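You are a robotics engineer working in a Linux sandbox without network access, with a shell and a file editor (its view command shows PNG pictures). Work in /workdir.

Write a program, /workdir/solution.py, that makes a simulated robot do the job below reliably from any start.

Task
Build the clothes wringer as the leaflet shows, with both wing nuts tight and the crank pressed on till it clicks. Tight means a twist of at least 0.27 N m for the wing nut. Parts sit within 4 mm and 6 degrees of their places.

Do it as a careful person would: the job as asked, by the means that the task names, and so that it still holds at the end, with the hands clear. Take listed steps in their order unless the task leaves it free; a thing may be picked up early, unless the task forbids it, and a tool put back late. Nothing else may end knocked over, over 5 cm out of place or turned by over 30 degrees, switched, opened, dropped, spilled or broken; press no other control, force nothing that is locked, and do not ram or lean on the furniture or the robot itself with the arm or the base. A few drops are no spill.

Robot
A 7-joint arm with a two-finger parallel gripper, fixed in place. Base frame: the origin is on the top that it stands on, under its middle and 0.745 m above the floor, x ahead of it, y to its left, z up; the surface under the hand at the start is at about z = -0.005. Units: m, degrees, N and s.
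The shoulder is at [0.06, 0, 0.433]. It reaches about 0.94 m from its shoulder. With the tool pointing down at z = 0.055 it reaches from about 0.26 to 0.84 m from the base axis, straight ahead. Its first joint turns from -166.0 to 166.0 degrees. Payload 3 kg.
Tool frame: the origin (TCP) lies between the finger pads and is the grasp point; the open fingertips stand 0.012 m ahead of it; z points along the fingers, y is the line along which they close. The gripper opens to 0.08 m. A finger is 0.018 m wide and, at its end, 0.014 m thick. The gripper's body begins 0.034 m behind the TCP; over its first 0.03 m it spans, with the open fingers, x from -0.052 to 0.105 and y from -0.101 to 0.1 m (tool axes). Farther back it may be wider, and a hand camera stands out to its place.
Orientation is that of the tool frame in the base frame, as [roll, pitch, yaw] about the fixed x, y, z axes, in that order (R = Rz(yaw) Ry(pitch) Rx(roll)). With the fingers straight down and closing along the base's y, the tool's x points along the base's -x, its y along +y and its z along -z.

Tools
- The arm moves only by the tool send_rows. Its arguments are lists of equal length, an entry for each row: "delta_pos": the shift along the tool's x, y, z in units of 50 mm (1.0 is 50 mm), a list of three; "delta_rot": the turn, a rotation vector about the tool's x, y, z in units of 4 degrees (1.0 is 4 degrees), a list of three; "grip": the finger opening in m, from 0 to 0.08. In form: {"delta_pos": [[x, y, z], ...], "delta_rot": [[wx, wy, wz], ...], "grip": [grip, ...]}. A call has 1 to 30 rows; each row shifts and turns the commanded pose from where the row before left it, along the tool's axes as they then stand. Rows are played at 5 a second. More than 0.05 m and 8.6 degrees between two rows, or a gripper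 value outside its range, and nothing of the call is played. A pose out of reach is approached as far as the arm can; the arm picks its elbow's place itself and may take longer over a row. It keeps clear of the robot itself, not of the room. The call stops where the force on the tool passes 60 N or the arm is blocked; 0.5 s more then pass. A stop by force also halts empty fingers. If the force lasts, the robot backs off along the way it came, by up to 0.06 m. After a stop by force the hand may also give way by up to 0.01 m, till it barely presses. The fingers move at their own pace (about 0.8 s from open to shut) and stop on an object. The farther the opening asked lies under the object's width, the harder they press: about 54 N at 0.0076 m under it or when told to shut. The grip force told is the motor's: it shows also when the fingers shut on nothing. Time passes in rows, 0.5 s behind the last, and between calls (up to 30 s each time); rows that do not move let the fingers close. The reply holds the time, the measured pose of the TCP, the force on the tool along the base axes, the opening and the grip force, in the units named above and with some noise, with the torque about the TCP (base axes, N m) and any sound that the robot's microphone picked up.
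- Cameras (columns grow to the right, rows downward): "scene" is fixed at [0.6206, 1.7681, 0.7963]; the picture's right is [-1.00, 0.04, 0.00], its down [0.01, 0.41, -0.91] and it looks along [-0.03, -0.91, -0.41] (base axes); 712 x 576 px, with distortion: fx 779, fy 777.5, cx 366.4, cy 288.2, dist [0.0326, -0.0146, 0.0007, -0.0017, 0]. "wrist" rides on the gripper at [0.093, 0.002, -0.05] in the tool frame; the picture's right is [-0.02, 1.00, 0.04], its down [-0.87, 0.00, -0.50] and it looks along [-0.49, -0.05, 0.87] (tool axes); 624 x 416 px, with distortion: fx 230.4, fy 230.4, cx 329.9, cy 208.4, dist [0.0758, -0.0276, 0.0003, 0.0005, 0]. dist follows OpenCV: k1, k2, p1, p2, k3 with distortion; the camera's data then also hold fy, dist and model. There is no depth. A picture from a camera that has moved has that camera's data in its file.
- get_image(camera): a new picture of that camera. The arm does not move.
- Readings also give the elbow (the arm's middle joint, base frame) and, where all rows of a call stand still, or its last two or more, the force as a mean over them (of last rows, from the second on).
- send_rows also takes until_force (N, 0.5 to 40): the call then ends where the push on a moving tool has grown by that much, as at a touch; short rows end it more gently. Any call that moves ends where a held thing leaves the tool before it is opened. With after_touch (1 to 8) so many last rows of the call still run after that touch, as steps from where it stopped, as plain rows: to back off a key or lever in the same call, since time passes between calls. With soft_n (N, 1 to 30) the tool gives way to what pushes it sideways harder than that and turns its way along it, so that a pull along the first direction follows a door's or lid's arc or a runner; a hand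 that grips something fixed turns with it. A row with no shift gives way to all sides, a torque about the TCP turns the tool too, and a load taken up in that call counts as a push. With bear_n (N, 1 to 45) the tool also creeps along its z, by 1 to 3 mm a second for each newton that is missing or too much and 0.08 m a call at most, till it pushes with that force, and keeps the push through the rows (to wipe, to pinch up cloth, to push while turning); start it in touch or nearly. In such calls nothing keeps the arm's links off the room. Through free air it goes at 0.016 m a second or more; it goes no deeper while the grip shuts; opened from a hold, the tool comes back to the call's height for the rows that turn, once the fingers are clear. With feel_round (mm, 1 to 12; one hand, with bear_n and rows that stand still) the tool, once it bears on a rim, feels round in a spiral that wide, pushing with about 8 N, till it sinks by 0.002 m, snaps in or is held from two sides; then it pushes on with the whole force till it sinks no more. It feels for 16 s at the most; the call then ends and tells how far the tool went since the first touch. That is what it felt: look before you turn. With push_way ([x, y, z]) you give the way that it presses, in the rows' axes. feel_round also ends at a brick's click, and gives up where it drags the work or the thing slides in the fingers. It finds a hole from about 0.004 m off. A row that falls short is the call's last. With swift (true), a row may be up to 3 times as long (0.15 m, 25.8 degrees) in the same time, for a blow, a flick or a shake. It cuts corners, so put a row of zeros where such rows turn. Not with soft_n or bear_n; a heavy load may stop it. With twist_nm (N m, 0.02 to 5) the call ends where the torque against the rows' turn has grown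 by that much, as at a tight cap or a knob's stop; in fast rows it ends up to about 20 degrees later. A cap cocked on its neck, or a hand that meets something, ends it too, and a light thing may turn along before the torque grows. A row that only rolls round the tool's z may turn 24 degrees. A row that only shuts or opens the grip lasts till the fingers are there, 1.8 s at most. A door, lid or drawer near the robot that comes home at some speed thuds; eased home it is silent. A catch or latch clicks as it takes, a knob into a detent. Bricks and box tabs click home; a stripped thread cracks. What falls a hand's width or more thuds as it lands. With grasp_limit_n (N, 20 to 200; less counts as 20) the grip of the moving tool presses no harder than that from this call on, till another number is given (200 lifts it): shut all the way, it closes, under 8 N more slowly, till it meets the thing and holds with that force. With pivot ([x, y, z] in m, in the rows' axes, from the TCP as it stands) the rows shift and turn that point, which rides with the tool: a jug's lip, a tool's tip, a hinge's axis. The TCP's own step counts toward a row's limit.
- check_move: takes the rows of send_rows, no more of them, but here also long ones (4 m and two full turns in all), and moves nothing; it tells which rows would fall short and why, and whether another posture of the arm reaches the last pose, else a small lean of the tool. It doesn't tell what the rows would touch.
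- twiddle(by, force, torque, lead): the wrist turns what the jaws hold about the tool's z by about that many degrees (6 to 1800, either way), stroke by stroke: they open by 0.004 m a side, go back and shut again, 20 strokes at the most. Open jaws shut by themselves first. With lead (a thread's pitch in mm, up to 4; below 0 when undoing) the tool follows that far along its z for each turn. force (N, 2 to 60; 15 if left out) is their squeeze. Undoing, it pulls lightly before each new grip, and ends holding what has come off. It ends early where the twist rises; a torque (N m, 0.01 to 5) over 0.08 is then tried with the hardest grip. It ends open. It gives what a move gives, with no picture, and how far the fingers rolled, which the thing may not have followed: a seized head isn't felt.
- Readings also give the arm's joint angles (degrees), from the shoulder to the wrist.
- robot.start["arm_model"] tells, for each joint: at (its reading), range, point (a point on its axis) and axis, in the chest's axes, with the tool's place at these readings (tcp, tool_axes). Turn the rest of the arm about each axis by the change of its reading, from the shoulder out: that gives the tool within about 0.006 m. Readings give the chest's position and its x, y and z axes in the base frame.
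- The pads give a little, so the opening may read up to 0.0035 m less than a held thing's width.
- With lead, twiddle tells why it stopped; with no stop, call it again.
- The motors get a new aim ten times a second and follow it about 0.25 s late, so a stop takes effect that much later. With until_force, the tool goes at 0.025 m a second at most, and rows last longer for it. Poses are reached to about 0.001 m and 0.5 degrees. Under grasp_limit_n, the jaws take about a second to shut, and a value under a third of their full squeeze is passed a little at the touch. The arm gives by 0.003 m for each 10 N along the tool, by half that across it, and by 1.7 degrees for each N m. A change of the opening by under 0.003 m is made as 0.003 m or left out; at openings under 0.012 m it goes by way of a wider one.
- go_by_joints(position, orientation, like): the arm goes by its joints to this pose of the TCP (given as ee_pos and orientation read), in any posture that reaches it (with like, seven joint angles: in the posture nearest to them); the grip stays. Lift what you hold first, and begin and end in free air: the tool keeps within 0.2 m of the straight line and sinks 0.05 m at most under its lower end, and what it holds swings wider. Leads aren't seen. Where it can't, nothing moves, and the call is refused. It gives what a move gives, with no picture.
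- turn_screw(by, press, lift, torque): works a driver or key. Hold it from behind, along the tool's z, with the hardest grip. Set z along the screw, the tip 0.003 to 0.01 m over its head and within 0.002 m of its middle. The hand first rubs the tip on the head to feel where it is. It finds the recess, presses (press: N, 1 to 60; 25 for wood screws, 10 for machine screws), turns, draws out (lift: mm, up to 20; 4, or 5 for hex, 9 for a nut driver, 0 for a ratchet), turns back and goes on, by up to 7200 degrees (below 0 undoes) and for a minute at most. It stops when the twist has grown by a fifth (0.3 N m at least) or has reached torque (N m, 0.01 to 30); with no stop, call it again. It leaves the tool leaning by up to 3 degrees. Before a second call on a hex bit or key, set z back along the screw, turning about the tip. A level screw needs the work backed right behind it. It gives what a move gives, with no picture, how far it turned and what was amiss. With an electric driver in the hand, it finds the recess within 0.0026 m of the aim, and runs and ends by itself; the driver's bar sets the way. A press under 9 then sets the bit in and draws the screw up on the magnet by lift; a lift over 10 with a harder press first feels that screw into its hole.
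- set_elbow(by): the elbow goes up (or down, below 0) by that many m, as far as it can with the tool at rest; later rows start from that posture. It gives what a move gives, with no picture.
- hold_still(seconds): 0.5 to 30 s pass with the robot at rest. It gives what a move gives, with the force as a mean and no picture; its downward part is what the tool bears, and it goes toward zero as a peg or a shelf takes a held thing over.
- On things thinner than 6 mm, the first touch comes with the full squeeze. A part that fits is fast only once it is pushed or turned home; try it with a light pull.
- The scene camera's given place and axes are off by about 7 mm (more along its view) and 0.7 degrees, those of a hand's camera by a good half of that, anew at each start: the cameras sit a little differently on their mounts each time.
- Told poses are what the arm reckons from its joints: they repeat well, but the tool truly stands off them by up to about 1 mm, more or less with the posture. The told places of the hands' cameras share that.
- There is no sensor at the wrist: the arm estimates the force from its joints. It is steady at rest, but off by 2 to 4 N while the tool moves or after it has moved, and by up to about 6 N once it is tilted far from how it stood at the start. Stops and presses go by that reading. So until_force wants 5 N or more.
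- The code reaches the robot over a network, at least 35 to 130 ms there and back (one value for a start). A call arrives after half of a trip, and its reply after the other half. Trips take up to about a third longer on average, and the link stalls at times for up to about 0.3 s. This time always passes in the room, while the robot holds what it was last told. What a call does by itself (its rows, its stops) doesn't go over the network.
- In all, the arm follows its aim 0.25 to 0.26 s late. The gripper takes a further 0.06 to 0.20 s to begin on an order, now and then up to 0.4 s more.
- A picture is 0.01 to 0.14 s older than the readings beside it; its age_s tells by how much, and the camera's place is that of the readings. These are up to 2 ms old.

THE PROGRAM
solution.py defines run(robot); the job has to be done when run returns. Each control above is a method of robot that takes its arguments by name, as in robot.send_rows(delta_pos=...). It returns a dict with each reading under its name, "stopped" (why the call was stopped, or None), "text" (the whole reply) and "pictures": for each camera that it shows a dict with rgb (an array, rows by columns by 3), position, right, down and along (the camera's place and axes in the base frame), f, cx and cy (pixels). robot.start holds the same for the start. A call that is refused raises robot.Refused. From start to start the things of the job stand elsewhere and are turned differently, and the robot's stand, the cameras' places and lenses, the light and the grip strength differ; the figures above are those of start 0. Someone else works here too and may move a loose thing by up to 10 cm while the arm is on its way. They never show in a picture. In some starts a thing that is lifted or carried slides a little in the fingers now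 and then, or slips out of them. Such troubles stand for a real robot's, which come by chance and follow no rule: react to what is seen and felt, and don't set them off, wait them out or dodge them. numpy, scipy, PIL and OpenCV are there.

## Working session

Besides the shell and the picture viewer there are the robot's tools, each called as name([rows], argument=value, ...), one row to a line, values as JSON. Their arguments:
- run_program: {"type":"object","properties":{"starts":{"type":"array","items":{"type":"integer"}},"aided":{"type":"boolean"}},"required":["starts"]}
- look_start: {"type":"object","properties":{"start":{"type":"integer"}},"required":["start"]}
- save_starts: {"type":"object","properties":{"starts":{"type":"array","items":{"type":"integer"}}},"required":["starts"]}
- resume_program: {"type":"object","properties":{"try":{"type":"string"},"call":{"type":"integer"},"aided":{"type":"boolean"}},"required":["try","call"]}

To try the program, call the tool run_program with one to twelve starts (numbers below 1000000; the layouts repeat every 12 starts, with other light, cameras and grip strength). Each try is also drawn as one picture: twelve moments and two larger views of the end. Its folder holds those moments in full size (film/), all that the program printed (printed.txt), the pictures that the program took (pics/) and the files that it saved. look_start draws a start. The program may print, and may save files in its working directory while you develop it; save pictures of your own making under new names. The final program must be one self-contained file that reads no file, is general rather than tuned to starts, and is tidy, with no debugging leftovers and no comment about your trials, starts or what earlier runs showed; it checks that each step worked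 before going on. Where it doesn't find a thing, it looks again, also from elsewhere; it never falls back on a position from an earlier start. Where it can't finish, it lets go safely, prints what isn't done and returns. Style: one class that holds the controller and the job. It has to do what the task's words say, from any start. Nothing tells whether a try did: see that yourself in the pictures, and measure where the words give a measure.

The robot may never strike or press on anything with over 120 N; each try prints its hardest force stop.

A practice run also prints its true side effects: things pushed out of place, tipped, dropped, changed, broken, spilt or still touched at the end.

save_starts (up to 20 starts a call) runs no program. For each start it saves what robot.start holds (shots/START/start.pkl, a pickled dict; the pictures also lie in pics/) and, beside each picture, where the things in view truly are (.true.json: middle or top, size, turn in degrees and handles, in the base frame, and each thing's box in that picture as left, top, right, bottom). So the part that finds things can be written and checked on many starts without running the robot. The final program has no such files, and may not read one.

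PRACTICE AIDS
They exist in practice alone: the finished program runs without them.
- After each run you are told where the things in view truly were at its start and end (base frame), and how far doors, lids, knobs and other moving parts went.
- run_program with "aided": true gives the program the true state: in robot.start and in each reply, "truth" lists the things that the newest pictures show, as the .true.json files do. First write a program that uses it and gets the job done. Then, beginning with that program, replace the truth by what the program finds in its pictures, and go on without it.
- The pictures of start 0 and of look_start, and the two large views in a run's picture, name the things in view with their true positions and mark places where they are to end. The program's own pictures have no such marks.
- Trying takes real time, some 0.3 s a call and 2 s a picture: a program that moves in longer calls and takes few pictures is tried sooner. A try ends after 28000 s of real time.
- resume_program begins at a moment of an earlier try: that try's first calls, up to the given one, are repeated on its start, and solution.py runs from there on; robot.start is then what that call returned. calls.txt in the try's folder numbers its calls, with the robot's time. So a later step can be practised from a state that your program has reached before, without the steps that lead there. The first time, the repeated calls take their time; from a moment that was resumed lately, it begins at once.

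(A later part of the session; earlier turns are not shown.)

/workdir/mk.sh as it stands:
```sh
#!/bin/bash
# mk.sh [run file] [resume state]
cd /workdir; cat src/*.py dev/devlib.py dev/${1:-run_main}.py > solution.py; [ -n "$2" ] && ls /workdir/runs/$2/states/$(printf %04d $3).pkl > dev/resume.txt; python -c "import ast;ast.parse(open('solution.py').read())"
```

```bash
cd /workdir && cat src/h_act.py
```

```text
    # ------------------------------------------------------------ taking and setting down

    def inspect(self, plan):
        """Looks at a part from close by on the way to its grasp; tells whether the plan still holds."""
        part, s = plan.part, plan.part.kind.solid
        at = plan.T @ plan.grasp.G
        top = apply(part.T, s.corners)[:, 2].max()
        hover = backed(at, top - at[2, 3] + 32 * MM)
        upright = pose(swing(at[:3, 2], -EZ)[:3, :3] @ at[:3, :3], np.r_[at[:2, 3], top + 55 * MM])
        first = [raised(T, up * MM) @ at_mm(-back, 0, 0) for up in (0, 30, 70, 110) for back in (60, 30)
                 for T in (upright, raised(hover, 20 * MM))]
        self.grip = min(plan.opening, 0.08)
        first = next((T for T in first if self.strain(T) < 9 and self.room(T) >= FREE_AIR), raised(hover, 0.05))
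        views = [self.picture() for T in (first, hover) if self.travel(T)]
        arrived = norm((self.tool - hover)[:3, 3]) < 6 * MM and turn_between(self.tool, hover) < 3
        self.review(views, part)
        seen = views and self.confirm(part, plan.T, views)
        if not (arrived and seen):
            self.shunned.append(at)
            return False
        still = norm((part.T - plan.T)[:3, 3]) < 6 * MM and turn_between(part.T, plan.T) < 10
        plan.T = part.T
        at, things = plan.T @ plan.grasp.G, self.obstacles(part)
        return (still and not any(other.T is None and other.near is not None for other in self.parts)
                and min(gap(piece, thing, MM) for piece in self.hand(at, self.grip) for thing in things) > -MM)

    def onto_batten(self, part):
        """How far aside to grasp a washer that overhangs its batten, so that the first pad pushes it on and not off."""
        points = apply(self.site, self.rests[0].points) - part.T[:3, 3]
        under, across = points[np.linalg.norm(points, axis=1) < 0.03], self.site[:3, 0]
        perched = len(under) and part.T[2, 3] > self.floors[2] - 2 * MM and abs(part.T[2, 2]) > 0.9
        if part.kind.name != "washer" or not perched:
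            return np.eye(4)
        return shift(across * np.clip(under.mean(0) @ across, -2.5 * MM, 2.5 * MM))

    def take(self, plan):
        """Grasps a part from over it and lifts it; tells whether it is in the hand."""
        part, grasp, start = plan.part, plan.grasp, self.tool
        part.confirmed = False
        at, gentle = self.onto_batten(part) @ plan.T @ grasp.G, part.kind.name in ("pan", "washer") or not grasp.firm
        self.steer(backed(at, self.tool[2, 3] - at[2, 3] - 12 * MM), step=0.008, rest=0)
        for height in (14, 3) if outward(at).any() else (3,):
            self.feel(backed(at, height * MM), 9)
        left = self.feel(at, 9)
        if left < 2.5 * MM:
            if grasp.grounded:
                self.steer(raised(at, -7 * MM), step=MM / 2, until_force=5)
            self.set_grip(0, grasp_limit_n=30 if gentle else 200)
            slip = inverse(self.tool) @ plan.T @ grasp.G
            log("took", part.kind.name, "width", round(grasp.width / MM, 1), self.opening / MM, slip[:3, 3] / MM, self.reply["grip_force"])  # DEV
            pinched = not grasp.firm and self.opening > min(6 * MM, *part.kind.solid.half)
            if pinched or abs(self.opening - grasp.width) < 4.5 * MM:
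                self.held, self.width, self.askew, part.felt = part, self.opening, False, False
                self.hold = pose(rotation(rotvec(slip) * EY), slip[:3, 3] * [1, 0, 1]) @ inverse(grasp.H)
                self.steer(raised(self.tool, 0.015 if outward(at).any() else 0.025), step=0.008, rest=0)
                self.draw_in(plan.goal.T)
                return self.held is not None
            part.felt, part.kind.rests = self.opening > MM, part.kind.falls
            self.set_grip(plan.opening)
        log("TAKE FAILED")  # DEV
        self.shunned.append(at)
        self.steer(start, step=0.01)
        self.examine(part)
        return False

    def draw_in(self, goal):
        """Starts a part that was taken far out on its way low over the table, where it can't tumble out of reach."""
        def far_and_free(T):
            return self.held and norm(T[:2, 3]) > 0.74 and self.strain(T) < np.inf and self.room(T) >= FREE_AIR

        way = unit((goal - self.aim)[:3, 3] * [1, 1, 0])
        low = list(takewhile(far_and_free, (shift((way * k + EZ) * 0.015) @ self.aim for k in range(10))))
        if len(low) > 3:
            log("draw in", len(low))  # DEV
            self.move(low[0], low[-1], step=0.02)

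    def check_hold(self):
        """Looks at the part in the hand; tells whether it still sits as it did. A spring is too slight to be judged so.

        That it has slid down must fit the picture clearly better than that it hasn't, and a slide aside better again.
        """
        kind, s = self.held.kind, self.held.kind.solid
        if kind.name == "spring" or not self.in_plain_view(self.tool):
            return True
        view = self.picture()
        view.free = ~view.blind
        others, was = self.hand(view.tool, self.opening)[1:] + self.scenery(self.held), view.tool @ self.hold
        axes, to_beat, found = swing(view.tool[:3, 2], -backward(view.tool)) @ view.tool, 0.2, was
        pitches = np.arange(-9, 10) * (1.5 if kind.large else 5)
        scores = []  # DEV
        for down, aside, slide in ((0, 0, 0.1), (8, 1, 2), (6, 9, 2))[:2 + (kind.name == "guide")]:
            shifts = np.array([axes[:3, :3] @ [x, 0, z] for x in range(-aside, aside + 1) for z in range(down + 1)])
            starts = [view.tool @ about(3 * MM * EZ, turn(EY, a)) @ self.hold for a in (pitches if down else [0])]
            rough = sorted((best_shift(s, T, [view], shifts * MM, 2, others, 100) for T in starts), key=lambda f: -f[0])
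            slack = (axes, (0.1, 0.1, slide, 0.3, 4 * slide, 0.3))
            fits = [refine(s, T, [view], (4, 3, 2, 1.3, 0.9, 0.6), others, slack)
                    for T in [was] + [T for _, T in rough[:4]]]
            score, T = max(((support(s, T, [view], others), T) for T in fits), key=lambda f: f[0])
            scores.append(score)  # DEV
            if score > to_beat:
                to_beat, found = score + 0.11, unspun(kind, T, was)
        slid = np.linalg.norm(apply(found, s.corners) - apply(was, s.corners), axis=1).max()
        log("hold", kind.name, round(slid / MM, 1), (inverse(view.tool) @ found - self.hold)[:3, 3] / MM, np.degrees(rotvec(inverse(view.tool) @ found @ inverse(self.hold))), np.round(scores, 2).tolist(), true_error(self, kind, was), true_error(self, kind, found))  # DEV
        show(self, [view], kind, found)  # DEV
        if slid < max(1.5 * MM, 0.025 * s.radius):
            return True
        log("SLID")  # DEV
        self.hold = inverse(view.tool) @ found
        return False

    def in_plain_view(self, T):
        """Whether the camera would see the held part with the tool at T."""
        points = apply(T @ self.hold, self.held.kind.solid.points)
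        return unblocked(Record(T=T @ self.mount), points, self.scenery(self.held)).mean() > 0.8

    def bite(self, goal):
        """How far past the rim of its guides a part has to sink to be surely in them; a tilted one binds early."""
        if goal.tilt:
            return MM / np.tan(np.radians(goal.tilt))
        return 3 * MM if goal.seat.kind.name == "spring" else 6 * MM

    def lower(self, end, out):
        """Moves the tool against a direction to a pose, or till the held part is stopped; gives the way left."""
        for force in (7, 9):
            arrived = not self.held or self.steer(end, step=0.003, until_force=force)
            if arrived or (self.tool - end)[:3, 3] @ out < 3 * MM:
                break
        return (self.tool - end)[:3, 3] @ out

    def insert(self, goal, out):
        """Lowers the held part into its guides, trying to the sides if it meets their rim; tells whether it is in."""
        kind, depth, beyond = self.held.kind, goal.seat.entry - goal.drop, MM * (goal.drop == 0)
        rings = ((0, 1), (1.2, 6), (2.4, 10))[:2 + goal.seat.missed]
        asides = [swing(EZ, out)[:3, :3] @ turn(EZ, a)[:3, 0] * radius * MM for radius, count in rings
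                  for a in np.arange(count) * 360 / count]
        end = goal.T @ inverse(self.hold)
        self.steer(shift(out * (depth + 7 * MM)) @ end)
        for aside in asides:
            self.steer(shift(out * (depth + 3 * MM) + aside) @ end)
            left = self.lower(shift(aside - out * beyond) @ end, out) - beyond
            if self.askew:
                return False
            log("left", round(left / MM, 1), "of", round(depth / MM, 1), aside @ self.frame[:3, :3] / MM, true_error(self, kind, self.tool @ self.hold))  # DEV
            inside = left < max(2.5 * MM, depth - self.bite(goal))
            steady = not (kind.large or not inside and not aside.any()) or self.check_hold()
            if inside and (steady or self.misfit(kind, self.tool @ self.hold, goal.T) < 5 * MM):
                return True
            self.steer(shift(out * (depth + (3 if steady else 14) * MM - left)) @ self.tool)
            if not steady:
                return False
        goal.seat.missed = True
        return False

    def misfit(self, kind, T, goal):
        """How far a part at pose T is, at its worst point, from lying as it would at the goal."""
        corners = kind.solid.corners
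        return min(np.linalg.norm(apply(unspun(kind, P, goal), corners) - apply(goal, corners), axis=1).max()
                   for P in lookalikes(kind, T))

    def carry(self, goal):
        """Takes the held part to a tool pose; a small one goes round the front of the frame rather than across it."""
        x, y, _ = apply(inverse(self.frame), np.linspace(self.tool[:3, 3], goal[:3, 3])).T
        across = np.mean((np.abs(x) < 0.14) & (y > -0.085) & (y < 0.06)) * np.hypot(np.ptp(x), np.ptp(y))
        for along in np.clip(x[[0, -1]], -0.18, 0.18) if across > 0.12 and not self.held.kind.large else ():
            stops = (pose(goal[:3, :3], np.r_[apply(self.frame, [along, -0.14, 0])[:2], z]) for z in HEIGHTS[2:])
            stop = next((T for T in stops if self.strain(T) < 9 and self.room(T) >= FREE_AIR), None)
            if stop is None or not self.travel(stop):
                break
        return not self.askew and self.travel(goal)

    def deliver(self, goal, firm):
        """Brings the held part to the goal or, failing that, to a free place; gives the goal that it has reached."""
        part, kind = self.held, self.held.kind
        for attempt in range(7):
            out = goal.T[:3, 2] if goal.seat and kind.name == "crank" else EZ
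            over, hold = 14 * MM + (goal.seat.entry - goal.drop if goal.seat else 0), self.hold
            poised = shift(out * over) @ goal.T @ inverse(hold)
            stop = poised if self.in_plain_view(poised) else self.way_out(poised)
            arrived = stop is not None and not self.askew and self.carry(stop) and not self.askew
            steady = arrived and (not firm or self.check_hold())
            if steady and stop is not poised:
                arrived = steady = self.feel(poised, 10) < 3 * MM and not self.askew
            if steady:
                if not goal.seat:
                    self.lower(raised(goal.T, -MM) @ inverse(hold), EZ)
                if (not goal.seat or self.insert(goal, out)) and not self.askew:
                    return goal
            if goal.seat and not arrived and self.reply["stopped"] and not self.askew:
                goal.seat.missed = True
                self.follow_frame()
            if not self.held or self.askew and not goal.seat:
                break
            slid = hold is not self.hold
            if not slid and not self.askew:
                self.shunned.append(goal.T @ inverse(hold))
            again = attempt < 4 and not self.askew and (not arrived or slid and not (goal.seat and kind.name == "bar"))
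            goals = again and (self.seat_goals(goal.seat) if goal.seat else self.berth_goals(kind, goal.rest, 0))
            plan = goals and self.plan(part, goals, self.obstacles(part)) or self.plan_aside(part)
            log("REPLAN", arrived, slid, plan and bool(plan.goal.seat))  # DEV
            if not plan:
                break
            goal = plan.goal
        if self.held:
            self.set_down([] if goal.seat else [goal.T])
        return None

    def set_down(self, places=()):
        """Sets the held part down by touch, at one of the poses or else where it was taken from."""
        part = self.held
        for T in [raised(P @ inverse(self.hold), up) for P in [*places, part.T] for up in (0.04, 0.08)]:
            if not self.held or self.travel(T):
                break
        self.lower(raised(self.tool, self.floors[0] - self.tool[2, 3]), EZ)
        if self.held:
            self.let_go()
            self.lose_fallen(part)

    def let_go(self, tilted=False):
        """Opens the fingers a little and draws them off; a tilted part gets a tap on its high edge, lest it wedge."""
        self.held.T, self.held = self.tool @ self.hold, None
        self.set_grip(self.opening + LET_GO + MM)
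        here, downhill = self.tool, -9 * np.sign(self.tool[2, 1])
        for y, z in ((0, -10), (downhill, -10), (downhill, 0), (downhill, -10)) if tilted else ():
            self.feel(here @ at_mm(0, y, z), 8)
        away = self.way_out(self.aim)
        self.steer(self.aim @ at_mm(0, 0, -35) if away is None else away, step=0.006)

    def press_on(self, seat):
        """Pushes the held crank along its shaft until it clicks, then draws the rollers back to the middle."""
        def short():
            return (self.tool @ self.hold - seat.T)[:3, 3] @ out

        def clicked():
            return "snap" in self.heard or "click" in self.heard

        out, pushes = seat.T[:3, 2], []
        while self.held and len(pushes) < 30 and short() > -8 * MM and not (pushes and pushes[-1] - min(pushes) > 14):
            last, stride = clicked(), out * max(MM, short() / 2)
            self.play([shift(-stride * k / 4) @ self.aim for k in (1, 2, 3, 4, 4, 4)])
            pushes.append(self.reply["ft_force"] @ out)
            log("press", last, short() / MM, pushes[-1])  # DEV
            if last:
                break
        for _ in range(2):
            self.steer(shift(-out * short()) @ self.tool, step=MM)
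        return clicked()

    def see_seated(self, part, seat, views):
        """The support and pose of a part that was let go on its way into a seat."""
        kind, s, others = part.kind, part.kind.solid, self.scenery(part)
        goal = min(lookalikes(kind, seat.T), key=lambda T: turn_between(T, part.T))
        if kind.name in ("nut", "crank"):
            starts = [goal @ turn(EZ, a) for a in range(0, 180 if kind.name == "nut" else 360, 6)]
            shifts = np.arange(-9, 9, 0.5)[:, None] * MM * goal[:3, 2]
        else:
            starts = [goal, pose(part.T[:3, :3], goal[:3, 3])]
            shifts = np.arange(-MM, seat.entry + 3 * MM, MM / 2)[:, None] * EZ
        rough = sorted((best_shift(s, T, views, shifts, 1, others, 100) for T in starts), key=lambda f: -f[0])
        fits = [refine(s, T, views, (2, 1.3, 0.9, 0.6), others, (goal, (0.5, 0.5, 1, 1, 1, 3)))
                for T in [goal] + [T for _, T in rough[:2]]]
        scores = [support(s, T, views, others) for T in fits]
        best = 0 if scores[0] > 0.85 * max(scores) and len(starts) == 2 else int(np.argmax(scores))
        log("seen", kind.name, len(views), np.round(scores, 2).tolist(), (fits[best] - goal)[:3, 3] @ self.frame[:3, :3] / MM, round(turn_between(unspun(kind, fits[best], goal), goal), 1), "merit", round(self.merit(kind, fits[best], views, others), 2), "seat", true_error(self, kind, goal))  # DEV
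        show(self, views, kind, fits[best])  # DEV
        return scores[best], fits[best]

    def check_seat(self, part, seat):
        """Looks whether a part sits in its seat, and notes where it is."""
        views = [self.picture()]
        if self.pushed_frame(views) is not None:
            self.follow_frame()
        for least, more in ((0.33, 2), (SEEN, 0)):
            score, T = self.see_seated(part, seat, views)
            off = norm(apply(T, part.kind.solid.middle * EZ) - apply(seat.T, part.kind.solid.middle * EZ))
            if score > least and off < 3.7 * MM and abs(T[:3, 2] @ seat.T[:3, 2]) > np.cos(np.radians(6)):
                part.T, part.seat = T if part.kind.name in ("nut", "crank") else seat.T, seat
                return True
            if more:
                views += self.look_round(seat.T[:3, 3], 60, more)
        log("NOT SEATED")  # DEV
        part.T = T
        if score < 0.3:
            self.lose(part)
        return False

    def fell_home(self, part, seat):
        """Whether a part that was lost at a seat has dropped into it rather than beside it."""
        lost_there = part.T is None and part.near is not None and norm(part.near[:2] - seat.T[:2, 3]) < 0.045
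        if not lost_there or part.kind.name == "crank":
            return False
        self.hunt()
        if part.T is not None:
            return False
        part.T = seat.T
        return self.check_seat(part, seat)

    def drag(self, part):
        """Draws a part that can't be grasped where it lies to a better place; tells whether that could be tried."""
        plan = self.plan_drag(part)
        log("DRAG", part.kind.name, plan and plan[1] / MM)  # DEV
        if not plan:
            return False
        on, way = plan
        self.grip = 0.0
        if not self.travel(raised(on, 0.012)):
            return False
        self.shunned.append(on)
        self.steer(raised(on, min(-5 * MM, self.floors[1] + 20 * MM - on[2, 3])), step=MM, until_force=6)
        pressed = raised(self.aim, -6 * MM)
        self.play([pressed] * 3)
        self.play(self.between(pressed, shift(way) @ pressed, 0.004, 3), until_force=25)
        self.steer(raised(self.tool, 0.03), step=0.008)
        self.lose_fallen(part)
        return True

    def carry_out(self, plan):
        """Makes a planned move; tells whether it has filled a seat."""
        log("plan", plan.part.kind.name, describe(self, plan))  # DEV
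        goal = self.inspect(plan) and self.take(plan) and self.deliver(plan.goal, plan.grasp.firm)
        if not goal:
            return False
        fast = not (goal.seat and plan.part.kind.name == "crank") or self.press_on(goal.seat)
        if self.held is None:
            return False
        self.let_go(bool(goal.seat and goal.tilt))
        if not goal.seat:
            plan.part.T = goal.rest
            if not plan.grasp.firm:
                self.shunned.append(goal.T @ plan.grasp.H)
            if plan.goal.seat and plan.goal.seat.missed:
                self.follow_frame()
        return bool(goal.seat) and fast and self.check_seat(plan.part, goal.seat)

    # ------------------------------------------------------------ the wing nuts

    def snug(self):
        """Turns on in small steps to learn whether a nut has come home, and tightens it if so.

        The torque readings are coarse, so the last few are averaged and their mean on the free thread is taken off.
        """
        twists = []
        for _ in range(40):
            self.play([self.aim @ turn(EZ, 1.5)] * 3)
            twists.append(self.reply["moment"][2] - np.mean(self.idle_twists))
            log("snug", round((np.degrees(rotvec(inverse(self.tool) @ self.aim)[2])) / 1.7, 2), round(twists[-1], 2), self.joints[6], self.opening)  # DEV
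            if len(twists) > 1 and min(twists[-2:]) > 1.5 * TIGHT or sum(twists[-4:]) / 4 > TIGHT:
                return True
            if len(twists) > 9 and np.mean(twists[-6:]) < TIGHT / 5:
                break
        return False

    def tighten(self, part):
        """Runs a wing nut down its stud in half turns until it is tight; tells whether it is."""
        seat, pitch = part.seat, 1.5 * self.scale * MM
        home = self.frame[2, 3] + (POST_TOP + BAR_THICK + 3) * self.scale * MM
        wide, hub = 46 * self.scale * MM, part.kind.grasps[0].G
        upright = pose(swing(part.T[:3, 2], EZ)[:3, :3] @ part.T[:3, :3], np.r_[seat.T[:2, 3], max(part.T[2, 3], home)])
        at = min((T @ hub for T in lookalikes(part.kind, upright)), key=lambda T: abs(self.posture(T).roll + 45))
        self.grip = wide
        if not (self.travel(raised(at, 0.03)) and self.steer(raised(at, 0.01)) and self.steer(at, until_force=12)):
            return False
        tight, sweep = False, 90 - self.posture(at).roll
        for _ in range(22):
            self.set_grip(0, grasp_limit_n=200)
            left = at[2, 3] - hub[2, 3] - home
            count, sink = int(np.ceil(sweep / (15 if left > 2 * pitch else 6))), min(pitch * sweep / 360, left)
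            shares = np.arange(1, count + 1) / count
            turned = self.play([raised(self.aim, -sink * u) @ turn(EZ, sweep * u) for u in shares], twist_nm=0.45)
            log("stroke", _, turned, round((self.tool[2, 3] - hub[2, 3] - home) / MM, 1), 0, self.reply["moment"], self.reply["ft_force"], self.joints[6], self.opening)  # DEV
            if turned and (left > 2 * pitch or self.reply["moment"][2] < np.mean(self.idle_twists) + 0.3):
                self.idle_twists.append(self.reply["moment"][2])
            else:
                tight = self.snug()
            self.aim = self.tool
            self.set_grip(wide)
            if tight:
                break
            here = pose(swing(self.tool[:3, 2], -EZ)[:3, :3] @ self.tool[:3, :3], at[:3, 3] - EZ * sink)
            back = 180 * (self.posture(here).roll > 30)
            at = here @ turn(EZ, -back)
            self.play([here @ turn(EZ, -back * k / 8) for k in range(9)])
            self.steer(at)
            sweep = 90 - self.posture(at).roll
        self.steer(raised(self.tool, 0.035), step=0.008)
        views = [self.picture()]
        if self.pushed_frame(views) is not None:
            self.follow_frame()
        part.T = self.see_seated(part, seat, views)[1]
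        log("TIGHT", tight, (part.T[2, 3] - home) / MM)  # DEV
        return tight and part.T[2, 3] < home + 2 * MM and "crack" not in self.heard

    # ------------------------------------------------------------ the job

    def make_way(self, seat):
        """Moves aside the loose parts that filling a seat would hem in."""
        for part in self.parts:
            if part.kind is not seat.kind and not part.seat and part.T is not None:
                things = self.obstacles(part)
                if (gap((part.kind.solid, part.T), self.stand, 0.1) < 0.1
                        and not self.within_reach(part.kind, part.T, things + [(seat.kind.solid, seat.T)])
                        and (plan := self.plan_aside(part))):
                    self.carry_out(plan)

    def fit(self, seat):
        """Does one step of the leaflet; tells whether it worked."""
        self.make_way(seat)
        stuck = 0
        for _ in range(32):
            self.hunt(seat.kind)
            plan, self.heard = self.plan_step(seat), ""
            if not plan:
                for part in self.loose(seat.kind):
                    if not part.confirmed:
                        self.examine(part)
                plan = self.plan_next(seat)
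            if plan and (self.carry_out(plan) or plan.part.kind is seat.kind and self.fell_home(plan.part, seat)):
                return seat.kind.name != "nut" or self.tighten(plan.part) or self.tighten(plan.part)
            if not plan:
                log("NO PLAN", seat.kind.name)  # DEV
                stuck += 1
                if stuck > 5:
                    break
                for part in self.loose(seat.kind):
                    if not self.drag(part):
                        self.lose(part)
        return False

    def survey(self):
        """Finds the frame and the parts of the kit; tells whether the frame was found."""
        views = next(filter(None, map(self.find_frame, range(6))), None)
        if views:
            self.steps = self.seats()
            self.parts = [Record(kind=kind, T=None, seat=None, near=None, felt=False, confirmed=False, sought=False)
                          for kind in self.kinds.values() for _ in range(kind.count)]
            for kind in self.kinds.values():
                self.search(kind, views)
        return bool(views)

    def withdraw(self):
        """Lets go of what is held and takes the hand clear of the work."""
        if self.held:
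            self.set_down()
        if self.site is not None:
            self.travel(self.stance(220, -100, 320, 250))

    def build(self):
        """Does the leaflet's steps in their order, as far as they work."""
        if self.survey():
            for seat in self.steps:
                seat.done = self.fit(seat)
                if not seat.done:
                    break

    def report(self):
        """Prints how far the job has come."""
        left = [seat.kind.name for seat in self.steps if not seat.done]
        if not self.steps:
            print("Not done: the wringer's frame wasn't found, so nothing is fitted.")
        elif left:
            print("Not done: still to be fitted are", ", ".join(left))
        else:
            print("The wringer is built: both wing nuts are tight and the crank has clicked on.")
```

```bash
cd /workdir && cat src/f_see.py
```

```text
    # ------------------------------------------------------------ finding things

    def spot(self, x, y, z):
        """A pose in the axes that the frame had at first, from mm at the kit's nominal size."""
        return self.site @ shift(np.array([x, y, z]) * self.scale * MM)

    def set_scene(self, frame):
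        """Builds the solids of the kit and of all that stands round the frame."""
        self.frame = self.site = frame
        self.kinds = kit(self.scale, self.hand)
        self.stand = (solid(*frame_shape(), step=4, scale=self.scale), frame)
        self.rests = (solid(*rests_shape(), step=4, scale=self.scale), frame)
        self.board = (solid([box(*BOARD_X, *BOARD_Y, -40, BOARD_TOP)], step=50, scale=self.scale), frame)
        self.table = (solid([box(-900, 900, -900, 900, -90, TABLE_TOP)], step=900, scale=self.scale), frame)
        self.fixed = [self.table, self.board, self.stand, self.rests, (solid(*robot_shape(0), step=15), np.eye(4)),
                      (solid(*backdrop_shape(), step=15), frame)]
        self.ground = [self.board, self.rests]
        self.keep_out = (solid(*robot_shape(18), step=15), np.eye(4))
        self.floors = frame[2, 3] + np.array([TABLE_TOP, BOARD_TOP, BATTEN_TOP]) * self.scale * MM

    def approach_frame(self, attempt):
        """Goes over the frame, as the scene camera or, failing that, a look round shows it; gives a view from there."""
        def over(place):
            heading = np.degrees(np.arctan2(place[1], place[0])) - 90
            self.move(raised(self.aim, LOOKOUT - self.aim[2, 3]),
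                      shift(np.r_[place[:2], LOOKOUT]) @ turn(EZ, heading) @ at_mm(-70, 0, 0) @ turn(EY, 170), rest=1)
            return self.picture()

        if attempt:
            view = over(0.55 * turn(EZ, 120 - 40 * attempt)[:3, 0])
        else:
            view = make_view(self.robot.start["pictures"]["scene"])
        frame = sight_frame(view)
        return None if frame is None else over(frame[:3, 3])

    def find_frame(self, attempt):
        """Finds the frame, and with it the kit's size and the true seat of the hand's camera; gives the views taken."""
        views = [self.approach_frame(attempt)]
        rough = views[0] and sight_frame(views[0])
        if rough is None:
            return None
        self.scale = 1.0
        self.set_scene(raised(rough, 5 * MM - rough[2, 3]))
        views += self.look_from(SURVEY)
        frame, self.scale, self.lens = calibrate(views[:7], rough, 1.0, np.eye(4), (12, 9, 7, 5, 4, 3, 2, 1.5))
        frame, self.scale, self.lens = calibrate(views, frame, self.scale, self.lens, (1.5, 1, 0.7, 0.6, 0.6))
        self.set_scene(frame)
        for view in views:
            self.balance(view)
        log("frame", self.frame[:3, 3] / MM, self.scale, self.lens[:3, 3] / MM, support(*self.stand, views[:7]))  # DEV
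        return views if support(*self.stand, views[:7]) > 0.25 else None

    def pushed_frame(self, views):
        """The frame's new pose if the pictures show that it has been pushed a little, else None."""
        s, others = self.stand[0], self.scenery()[1:]
        rough = best_shift(s, self.frame, views, grid(0.012, 0.003), 2, others, 120)[1]
        fits = [refine(s, T, views, (4, 3, 2, 1.3, 0.9, 0.6), others, LEVEL) for T in (self.frame, rough)]
        score, T = max(((support(s, T, views, others), T) for T in fits), key=lambda f: f[0])
        moved = np.linalg.norm(apply(T, s.corners) - apply(self.frame, s.corners), axis=1).max()
        log("follow", len(views), round(support(*self.stand, views, others), 2), round(score, 2), (T - self.frame)[:3, 3] @ self.frame[:3, :3] / MM, round(turn_between(T, self.frame), 2))  # DEV
        return T if moved > MM and score > max(0.3, 1.15 * support(*self.stand, views, others)) else None

    def pushed_wringer(self, views):
        """The frame's new pose, roughly, if the pictures show it well out of place with its large parts, else None."""
        built = [self.stand] + [(part.kind.solid, part.T) for part in self.parts if part.seat and part.kind.large]
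        s = solid([apply(inverse(self.frame) @ T, piece) / MM for one, T in built for piece in one.pieces], step=4)
        rough = [(0, self.frame @ turn(EZ, a)) for a in range(-30, 31, 3)]
        for shifts in (grid(0.11, 0.003), grid(0.018, 0.002)):
            rough = sorted((best_shift(s, T, views, shifts, 2, (), 120) for _, T in rough), key=lambda f: -f[0])
        fits = [refine(s, T, views, (4, 3, 2, 1.3, 0.9, 0.6), (), LEVEL) for _, T in [(0, self.frame)] + rough[:4]]
        score, T = max(((support(s, T, views), T) for T in fits), key=lambda f: f[0])
        moved = np.linalg.norm(apply(T, s.corners) - apply(self.frame, s.corners), axis=1).max()
        log("whole", np.round([support(s, self.frame, views), score], 2), round(moved / MM, 1))  # DEV
        return T if moved > 3 * MM and score > max(0.3, 1.15 * support(s, self.frame, views)) else None

    def follow_frame(self):
        """Looks where the frame now stands; all that is fitted to it has gone along."""
        self.grip = self.grip if self.held else 0.08
        views = self.look_round(self.frame[:3, 3], 240, 3)
        for pushed in (self.pushed_wringer, self.pushed_frame) if len(views) > 1 else ():
            if (T := pushed(views)) is not None:
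                log("FRAME MOVED")  # DEV
                for thing in self.steps + [part for part in self.parts if part.seat]:
                    thing.T = T @ inverse(self.frame) @ thing.T
                self.frame = T
                self.fixed[2] = self.stand = (self.stand[0], T)

    def look_from(self, stances):
        """Pictures from those of the stances that the arm can take."""
        return [self.picture() for stance in stances if self.travel(self.stance(*stance))]

    def balance(self, view):
        """Notes where the view shows the hand and the board, and the board's colour in it."""
        view.blind = blind_spot(view, self.body, view.tool)
        view.free = ~(view.blind | covered(view, self.hand(view.tool, view.opening)[1:]))
        if self.site is None:
            return
        x, y = np.meshgrid(np.linspace(*BOARD_X, 80), np.linspace(*BOARD_Y, 30))
        pixels = project(view, apply(self.site, np.stack([x, y, 0 * x], -1) * self.scale * MM))
        rim = np.vstack([pixels[0], pixels[:, -1], pixels[-1, ::-1], pixels[::-1, 0]])
        view.board = cv2.fillPoly(np.zeros(view.free.shape, np.uint8), [np.clip(rim, -1e6, 1e6).astype(np.int32)], 1)
        shown = pixels[in_sight(view, pixels)]
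        if len(shown) > 60:
            self.grey = np.log(np.median(sample(view.rgb, shown), axis=0) + 8).astype(np.float32)
        view.grey = self.grey

    def scenery(self, but=None):
        """All that can hide something: (solid, pose) pairs."""
        return [self.stand] + [(p.kind.solid, self.tool @ self.hold if p is self.held else p.T)
                               for p in self.parts if p is not but and p.T is not None]

    def explained(self, kind, view, others):
        """The pixels whose colour is owed to other things; the shelf's are left out if the part can lie on it."""
        return covered(view, [thing for thing in others if kind.large or thing[0] is not self.kinds["shelf"].solid])

    def likely_places(self, kind, views, others, count):
        """The places where the pictures agree most on something of the kind's colour that isn't known yet.

        Beyond the board the table may end and the floor show, so the best places on the board are always among them.
        """
        x, y = np.meshgrid(np.arange(-600, 620, 4.0), np.arange(-258, 260, 4.0))
        best = np.zeros(x.shape)
        for z in (8, 24) if kind.large else (0, 9, 17):
            points = apply(self.site, np.stack([x, y, 0 * x + z], -1) * MM)
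            votes, weights = np.zeros(x.shape), np.full(x.shape, 0.15)
            for view in views:
                pixels = project(view, points)
                nearness = np.minimum(0.22 / np.linalg.norm(points - view.T[:3, 3], axis=2), 1)
                weight = in_sight(view, pixels) * nearness ** 3
                unknown = 1 - sample(self.explained(kind, view, others).astype(np.uint8), pixels)
                votes += weight * unknown * sample(colour_map(view, kind.colour.split()[0]), pixels) / 255
                weights += weight * (0.3 + 0.7 * unknown)
            open_table = ((y < 112) | (x > 170)) & (np.linalg.norm(points[..., :2], axis=2) > 0.21)
            near, wide = (ndimage.gaussian_filter((votes / weights) ** 2 * open_table, kind.solid.radius / MM / k,
                                                  mode="constant") for k in (12, 5))
            best = np.maximum(best, (near - 0.8 * wide) * (1 - 0.6 * ramp(x, 520, 580)))
        on_board, chosen = (np.abs(x) < BOARD_X[1]) & (y > BOARD_Y[0]) & (y < BOARD_Y[1]), set()
        peaks = best * (best == ndimage.maximum_filter(best, 5))
        for scores in (peaks, peaks * on_board):
            cells = map(tuple, np.argwhere(scores > max(0.01, 0.15 * scores.max())))
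            chosen.update(sorted(cells, key=lambda cell: -best[cell])[:count])
        return [points[cell] for cell in sorted(chosen)]

    def merit(self, kind, T, views, others):
        """How well the edges and the colour in the pictures bear out a part of this kind at pose T.

        A washer that is seen edge on looks like any line, so such pictures don't count.
        """
        s, inside, around = kind.solid, [], []
        views = [view for view in views if kind.name != "washer" or abs(unit((view.T - T)[:3, 3]) @ T[:3, 2]) > 0.25]
        if not views:
            self.terms = ()  # DEV
            return 0.0
        for view in views:
            colour = colour_map(view, kind.colour) * ~self.explained(kind, view, others)
            inside.append(colour[silhouette(view, s, T) & view.free])
            around.append(colour[silhouette(view, s, T, 7) & ~silhouette(view, s, T, 3) & view.free])
        fill, spill = (sum(c.sum(dtype=float) for c in cs) / 255 / (sum(map(len, cs)) + 1) for cs in (inside, around))
        self.terms = (round(support(s, T, views, others + self.ground), 2), round(float(fill), 2), round(float(spill), 2))  # DEV
        edges = support(s, T, views, others + self.ground)
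        return edges * min(1, (0.7 if kind.large else 0.3) + 2.5 * fill) + 0.25 * (fill - spill)

    def settle(self, kind, T, views, others):
        """Lays a part that is seen nearly flat on the table, the board or a batten exactly so, if that fits as well.

        It may fit a good deal worse if the part would otherwise be sunk into what it lies on.
        """
        def height(P, *things):
            return min(distance(thing[0], apply(inverse(self.site) @ P, s.points)).min() for thing in things)

        s, down = kind.solid, nearest_rest(kind, T)
        sunk = ramp(height(T, self.table, self.board), -1.5 * MM, -4 * MM)
        best = support(s, T, views, others) - 0.05 - 0.15 * sunk, T
        flat = about(apply(T, s.middle), swing(down, -EZ)) @ T
        for floor, under in zip(self.floors, (self.table, self.board, self.rests)):
            laid = shift(EZ * (floor - apply(flat, s.corners)[:, 2].min())) @ flat
            if abs(laid[2, 3] - flat[2, 3]) < 7 * MM and angle(down, -EZ) < 25:
                laid = refine(s, laid, views, (2, 1.3, 0.9, 0.6), others, LEVEL)
                if height(laid, self.board, self.rests) > -1.5 * MM and height(laid, under) < 1.5 * MM:
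                    best = max(best, (support(s, laid, views, others), laid), key=lambda found: found[0])
        return best[1]

    def plausible(self, kind, T, others):
        """Whether a loose part can be at pose T: on something, in nothing, and about as it would come to rest."""
        s, middle = kind.solid, apply(T, kind.solid.middle)
        inside = any(distance(other, apply(inverse(P), middle)[None])[0] < 0 for other, P in others + [self.rests])
        nearest = min(gap((s, T), thing, 0.01) for thing in self.fixed[:4] + others)
        afloat = abs(nearest) > (7 if kind.large else 4.5) * MM
        lean = 40 if not kind.large else 33 if len(kind.rests) == 1 else 55
        return not inside and not afloat and angle(nearest_rest(kind, T), -EZ) < lean

    def fit_at(self, kind, place, views, others):
        """The merit and pose of the best fit of a loose part near a place."""
        def worth(T):
            """A large part's outline is much the same either way up, so what its top adds counts extra."""
            return support(s, T, views, hiding) * (1 + 0.08 * T[2, 2] * kind.large) + self.plausible(kind, T, others)

        s, hiding = kind.solid, others + self.ground
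        views, inward = (views_of(place + step * s.radius * self.site[:3, 1], s.radius, views) for step in (0, 0.5))
        views = views if len(views) > 1 else inward
        if len(views) < 2:
            return 0.0, None
        reach = max(0.009, s.radius * (0.8 if kind.name == "crank" else 0.45))
        floors = self.floors[0] + np.arange(7) * 4.7 * MM
        rough = [T for _, T in rough_poses(kind, place, views[:4], others, reach, floors)]
        fits = [polish(s, rough[:6], views, hiding, worth)]
        if not kind.large:
            fits = [self.settle(kind, T, views, hiding) for T in fits + rough[:3]]
        return max(((self.merit(kind, T, views, others), T) for T in fits if self.plausible(kind, T, others)),
                   key=lambda found: found[0], default=(0.0, None))

    def enough(self, kind):
        """The merit from which on a part counts as found; it is less after each hunt for it over the whole table."""
        return (0.55 if kind.large else 0.43) - 0.07 * min(kind.hunts, 2)

    def search(self, kind, views):
        """Finds the missing parts of a kind anywhere on the table; places that have misled before count less."""
        def doubt(T):
            middle = apply(T, kind.solid.middle)
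            return 0.15 * sum(other is kind and norm(middle - place) < 8 * MM for other, place in self.mirages)

        others = self.scenery()
        count = (3 if kind.large else 5 if kind.colour in ("red", "yellow") else 9) * (2 if kind.hunts else 1)
        found = [self.fit_at(kind, place, views, others) for place in self.likely_places(kind, views, others, count)]
        found = sorted(((merit - doubt(T), T) for merit, T in found if merit > 0.3), key=lambda f: -f[0])
        self.found = list(found)  # DEV
        for part in self.parts:
            if part.kind is kind and part.T is None and found and found[0][0] > self.enough(kind):
                part.T = found[0][1]
                middle = apply(part.T, kind.solid.middle)
                found = [f for f in found if norm(apply(f[1], kind.solid.middle) - middle) > 13 * MM]

    def look_round(self, place, height, count=4):
        """Pictures of a place from several sides, from that height over it or from as near there as the arm can."""
        def lowest(heading):
            options = (self.stance(x, y - front, z + height + up, heading)
                       for up in range(0, 200, 25) for front in (0, 0.6 * up + 30))
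            return next((T for T in options if self.strain(T) < 8 and self.room(T) >= FREE_AIR), None)

        over = np.r_[unit(place[:2]) * np.clip(norm(place[:2]), 0.42, 0.8), place[2]]
        x, y, z = apply(inverse(self.site), over) / MM
        stances = [T for T in map(lowest, (190, 270, 350, 90, 230, 310)) if T is not None][:count]
        now = self.lean_and_heading(self.aim)[1]
        stances.sort(key=lambda T: self.lean_and_heading(T)[1])
        if stances and now > np.mean([self.lean_and_heading(T)[1] for T in stances]):
            stances.reverse()
        return [self.picture() for T in stances if self.travel(T)]

    def lose(self, part, surely=True):
        """Notes that a part is not where it was thought to be."""
        log("LOST", part.kind.name)  # DEV
        part.near = apply(part.T, part.kind.solid.middle)
        part.T, part.seat, part.felt, part.confirmed = None, None, False, False
        if surely:
            self.mirages.append((part.kind, part.near))
        else:
            self.doubted.append(part.near)

    def lose_fallen(self, part):
        """Notes that a part has left the hand anyhow and may lie on any of its sides."""
        part.kind.rests = part.kind.falls
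        part.T, part.near, part.confirmed = None, self.tool[:3, 3], False

    def review(self, views, but=None):
        """Checks the loose parts that the pictures should show plainly, but for those once doubted in vain."""
        for part in self.parts:
            if part is not but and not part.seat and part.T is not None:
                s, others = part.kind.solid, self.scenery(part)
                middle = apply(part.T, s.middle)
                points = apply(part.T, s.points[::3])
                plain = [view for view in views_of(middle, s.radius, views, 3)
                         if norm(view.T[:3, 3] - middle) < 0.2 + 3 * s.radius
                         and np.mean(in_sight(view, project(view, points))
                                     & unblocked(view, points, others + self.ground)) > 0.7]
                if plain:  # DEV
                    log("  review", part.kind.name, len(plain), round(self.merit(part.kind, part.T, plain, others), 2))  # DEV
                if (plain and all(norm(middle - place) > 3 * MM for place in self.doubted)
                        and self.merit(part.kind, part.T, plain, others) < SEEN
                        and self.refit(part, part.T, plain)[0] < SEEN):
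                    self.lose(part, surely=False)

    def refit(self, part, T, views):
        """The merit and pose of a part that should lie within a few millimetres of T."""
        kind, others = part.kind, self.scenery(part)
        slack = (np.eye(3), (3, 3, 2, 4, 4, 6))
        freely = refine(kind.solid, T, views, (4, 3, 2, 1.3, 0.9, 0.6), others + self.ground, slack)
        fits = [unspun(kind, self.settle(kind, P, views, others + self.ground), T) for P in (freely, T)]
        return max(((self.merit(kind, P, views, others), P) for P in fits), key=lambda f: f[0])

    def confirm(self, part, T, views):
        """Notes how a part lies that should be at T, by close pictures of it; tells whether they show it."""
        kind, others = part.kind, self.scenery(part)
        score, found = self.refit(part, T, views)
        log("inspect", kind.name, round(score, 2), self.terms, "moved", (found - T)[:3, 3] / MM, round(turn_between(T, found), 1), true_error(self, kind, found))  # DEV
        if score < 0.7:
            wider = self.fit_at(kind, apply(T, kind.solid.middle), views, others)
            if wider[0] > (0.85 * score if part.felt else score + 0.08):
                log("wider", round(wider[0], 2))  # DEV
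                score, found = wider
        show(self, views, kind, found)  # DEV
        least = SEEN if part.felt or part.confirmed else self.enough(kind)
        if score < least or support(kind.solid, found, views[-1:], others + self.ground) < SEEN / 2:
            self.lose(part)
            return False
        part.T, part.confirmed = found, True
        return True

    def examine(self, part):
        """Makes sure how a loose part lies, by close looks from several sides."""
        self.grip, middle = 0.08, apply(part.T, part.kind.solid.middle)
        views = self.look_round(middle, 150 if part.kind.large else 80, 3)
        log("EXAMINE", part.kind.name, len(views))  # DEV
        if len(views) > 1:
            self.confirm(part, part.T, views)

    def hunt(self, kind=None):
        """Looks for lost parts round where they last were.

        Given the kind that is needed next, it also looks all over the table: while none of that kind is known, and
        once for any other missing part, which the hand might otherwise run into.
        """
        def seek(views):
            self.review(views)
            for other in self.kinds.values():
                if any(p.kind is other and p.T is None for p in self.parts):
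                    self.search(other, views)
                    log("SEEK", other.name, len(views), [(round(f[0], 2), apply(inverse(self.site), f[1][:3, 3]) / MM) for f in self.found[:3]])  # DEV

        for part in self.parts:
            if part.T is None and part.near is not None:
                self.grip = 0.08
                place, part.near, part.sought = np.r_[part.near[:2], self.floors[1]], None, False
                seek(self.look_round(place, 200 if part.kind.large else 125))
        missing = [part for part in self.parts if kind and part.T is None
                   and (not part.sought or part.kind is kind and not self.loose(kind))]
        for part in missing:
            part.sought = True
        for name in {part.kind.name for part in missing}:
            self.kinds[name].hunts += 1
        if missing:
            self.grip = 0.08
            aside = 35 * turn(EZ, 130 * sum(other.hunts for other in self.kinds.values()))[:2, 0]
            seek(self.look_from([(x + aside[0], y + aside[1], *rest) for x, y, *rest in SURVEY]))

    def loose(self, kind):
        """The parts of a kind that have been seen and are not fitted yet."""
        return [part for part in self.parts if part.kind is kind and not part.seat and part.T is not None]
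```

```bash
cd /workdir && rm -f dev/resume.txt; cat dev/run_main.py | head -60; ./mk.sh run_main && cp -r src bak/src_056 && md5sum solution.py
```

```text
def run(robot):
    b, label = restore(robot)
    try:
        if label is None:
            b.survey()
            log('missing', [p.kind.name for p in b.parts if p.T is None])
        for n, seat in enumerate(b.steps):
            if not seat.done:
                checkpoint(b, n)
                seat.done = b.fit(seat)
                if not seat.done: print('FAILED', n, seat.kind.name); break
        checkpoint(b, 18)
        b.withdraw()
    except Exception:
        log(traceback.format_exc()); print(traceback.format_exc()[-500:])
ef63a6af1eba3c5b072d6f351599c449  solution.py
```

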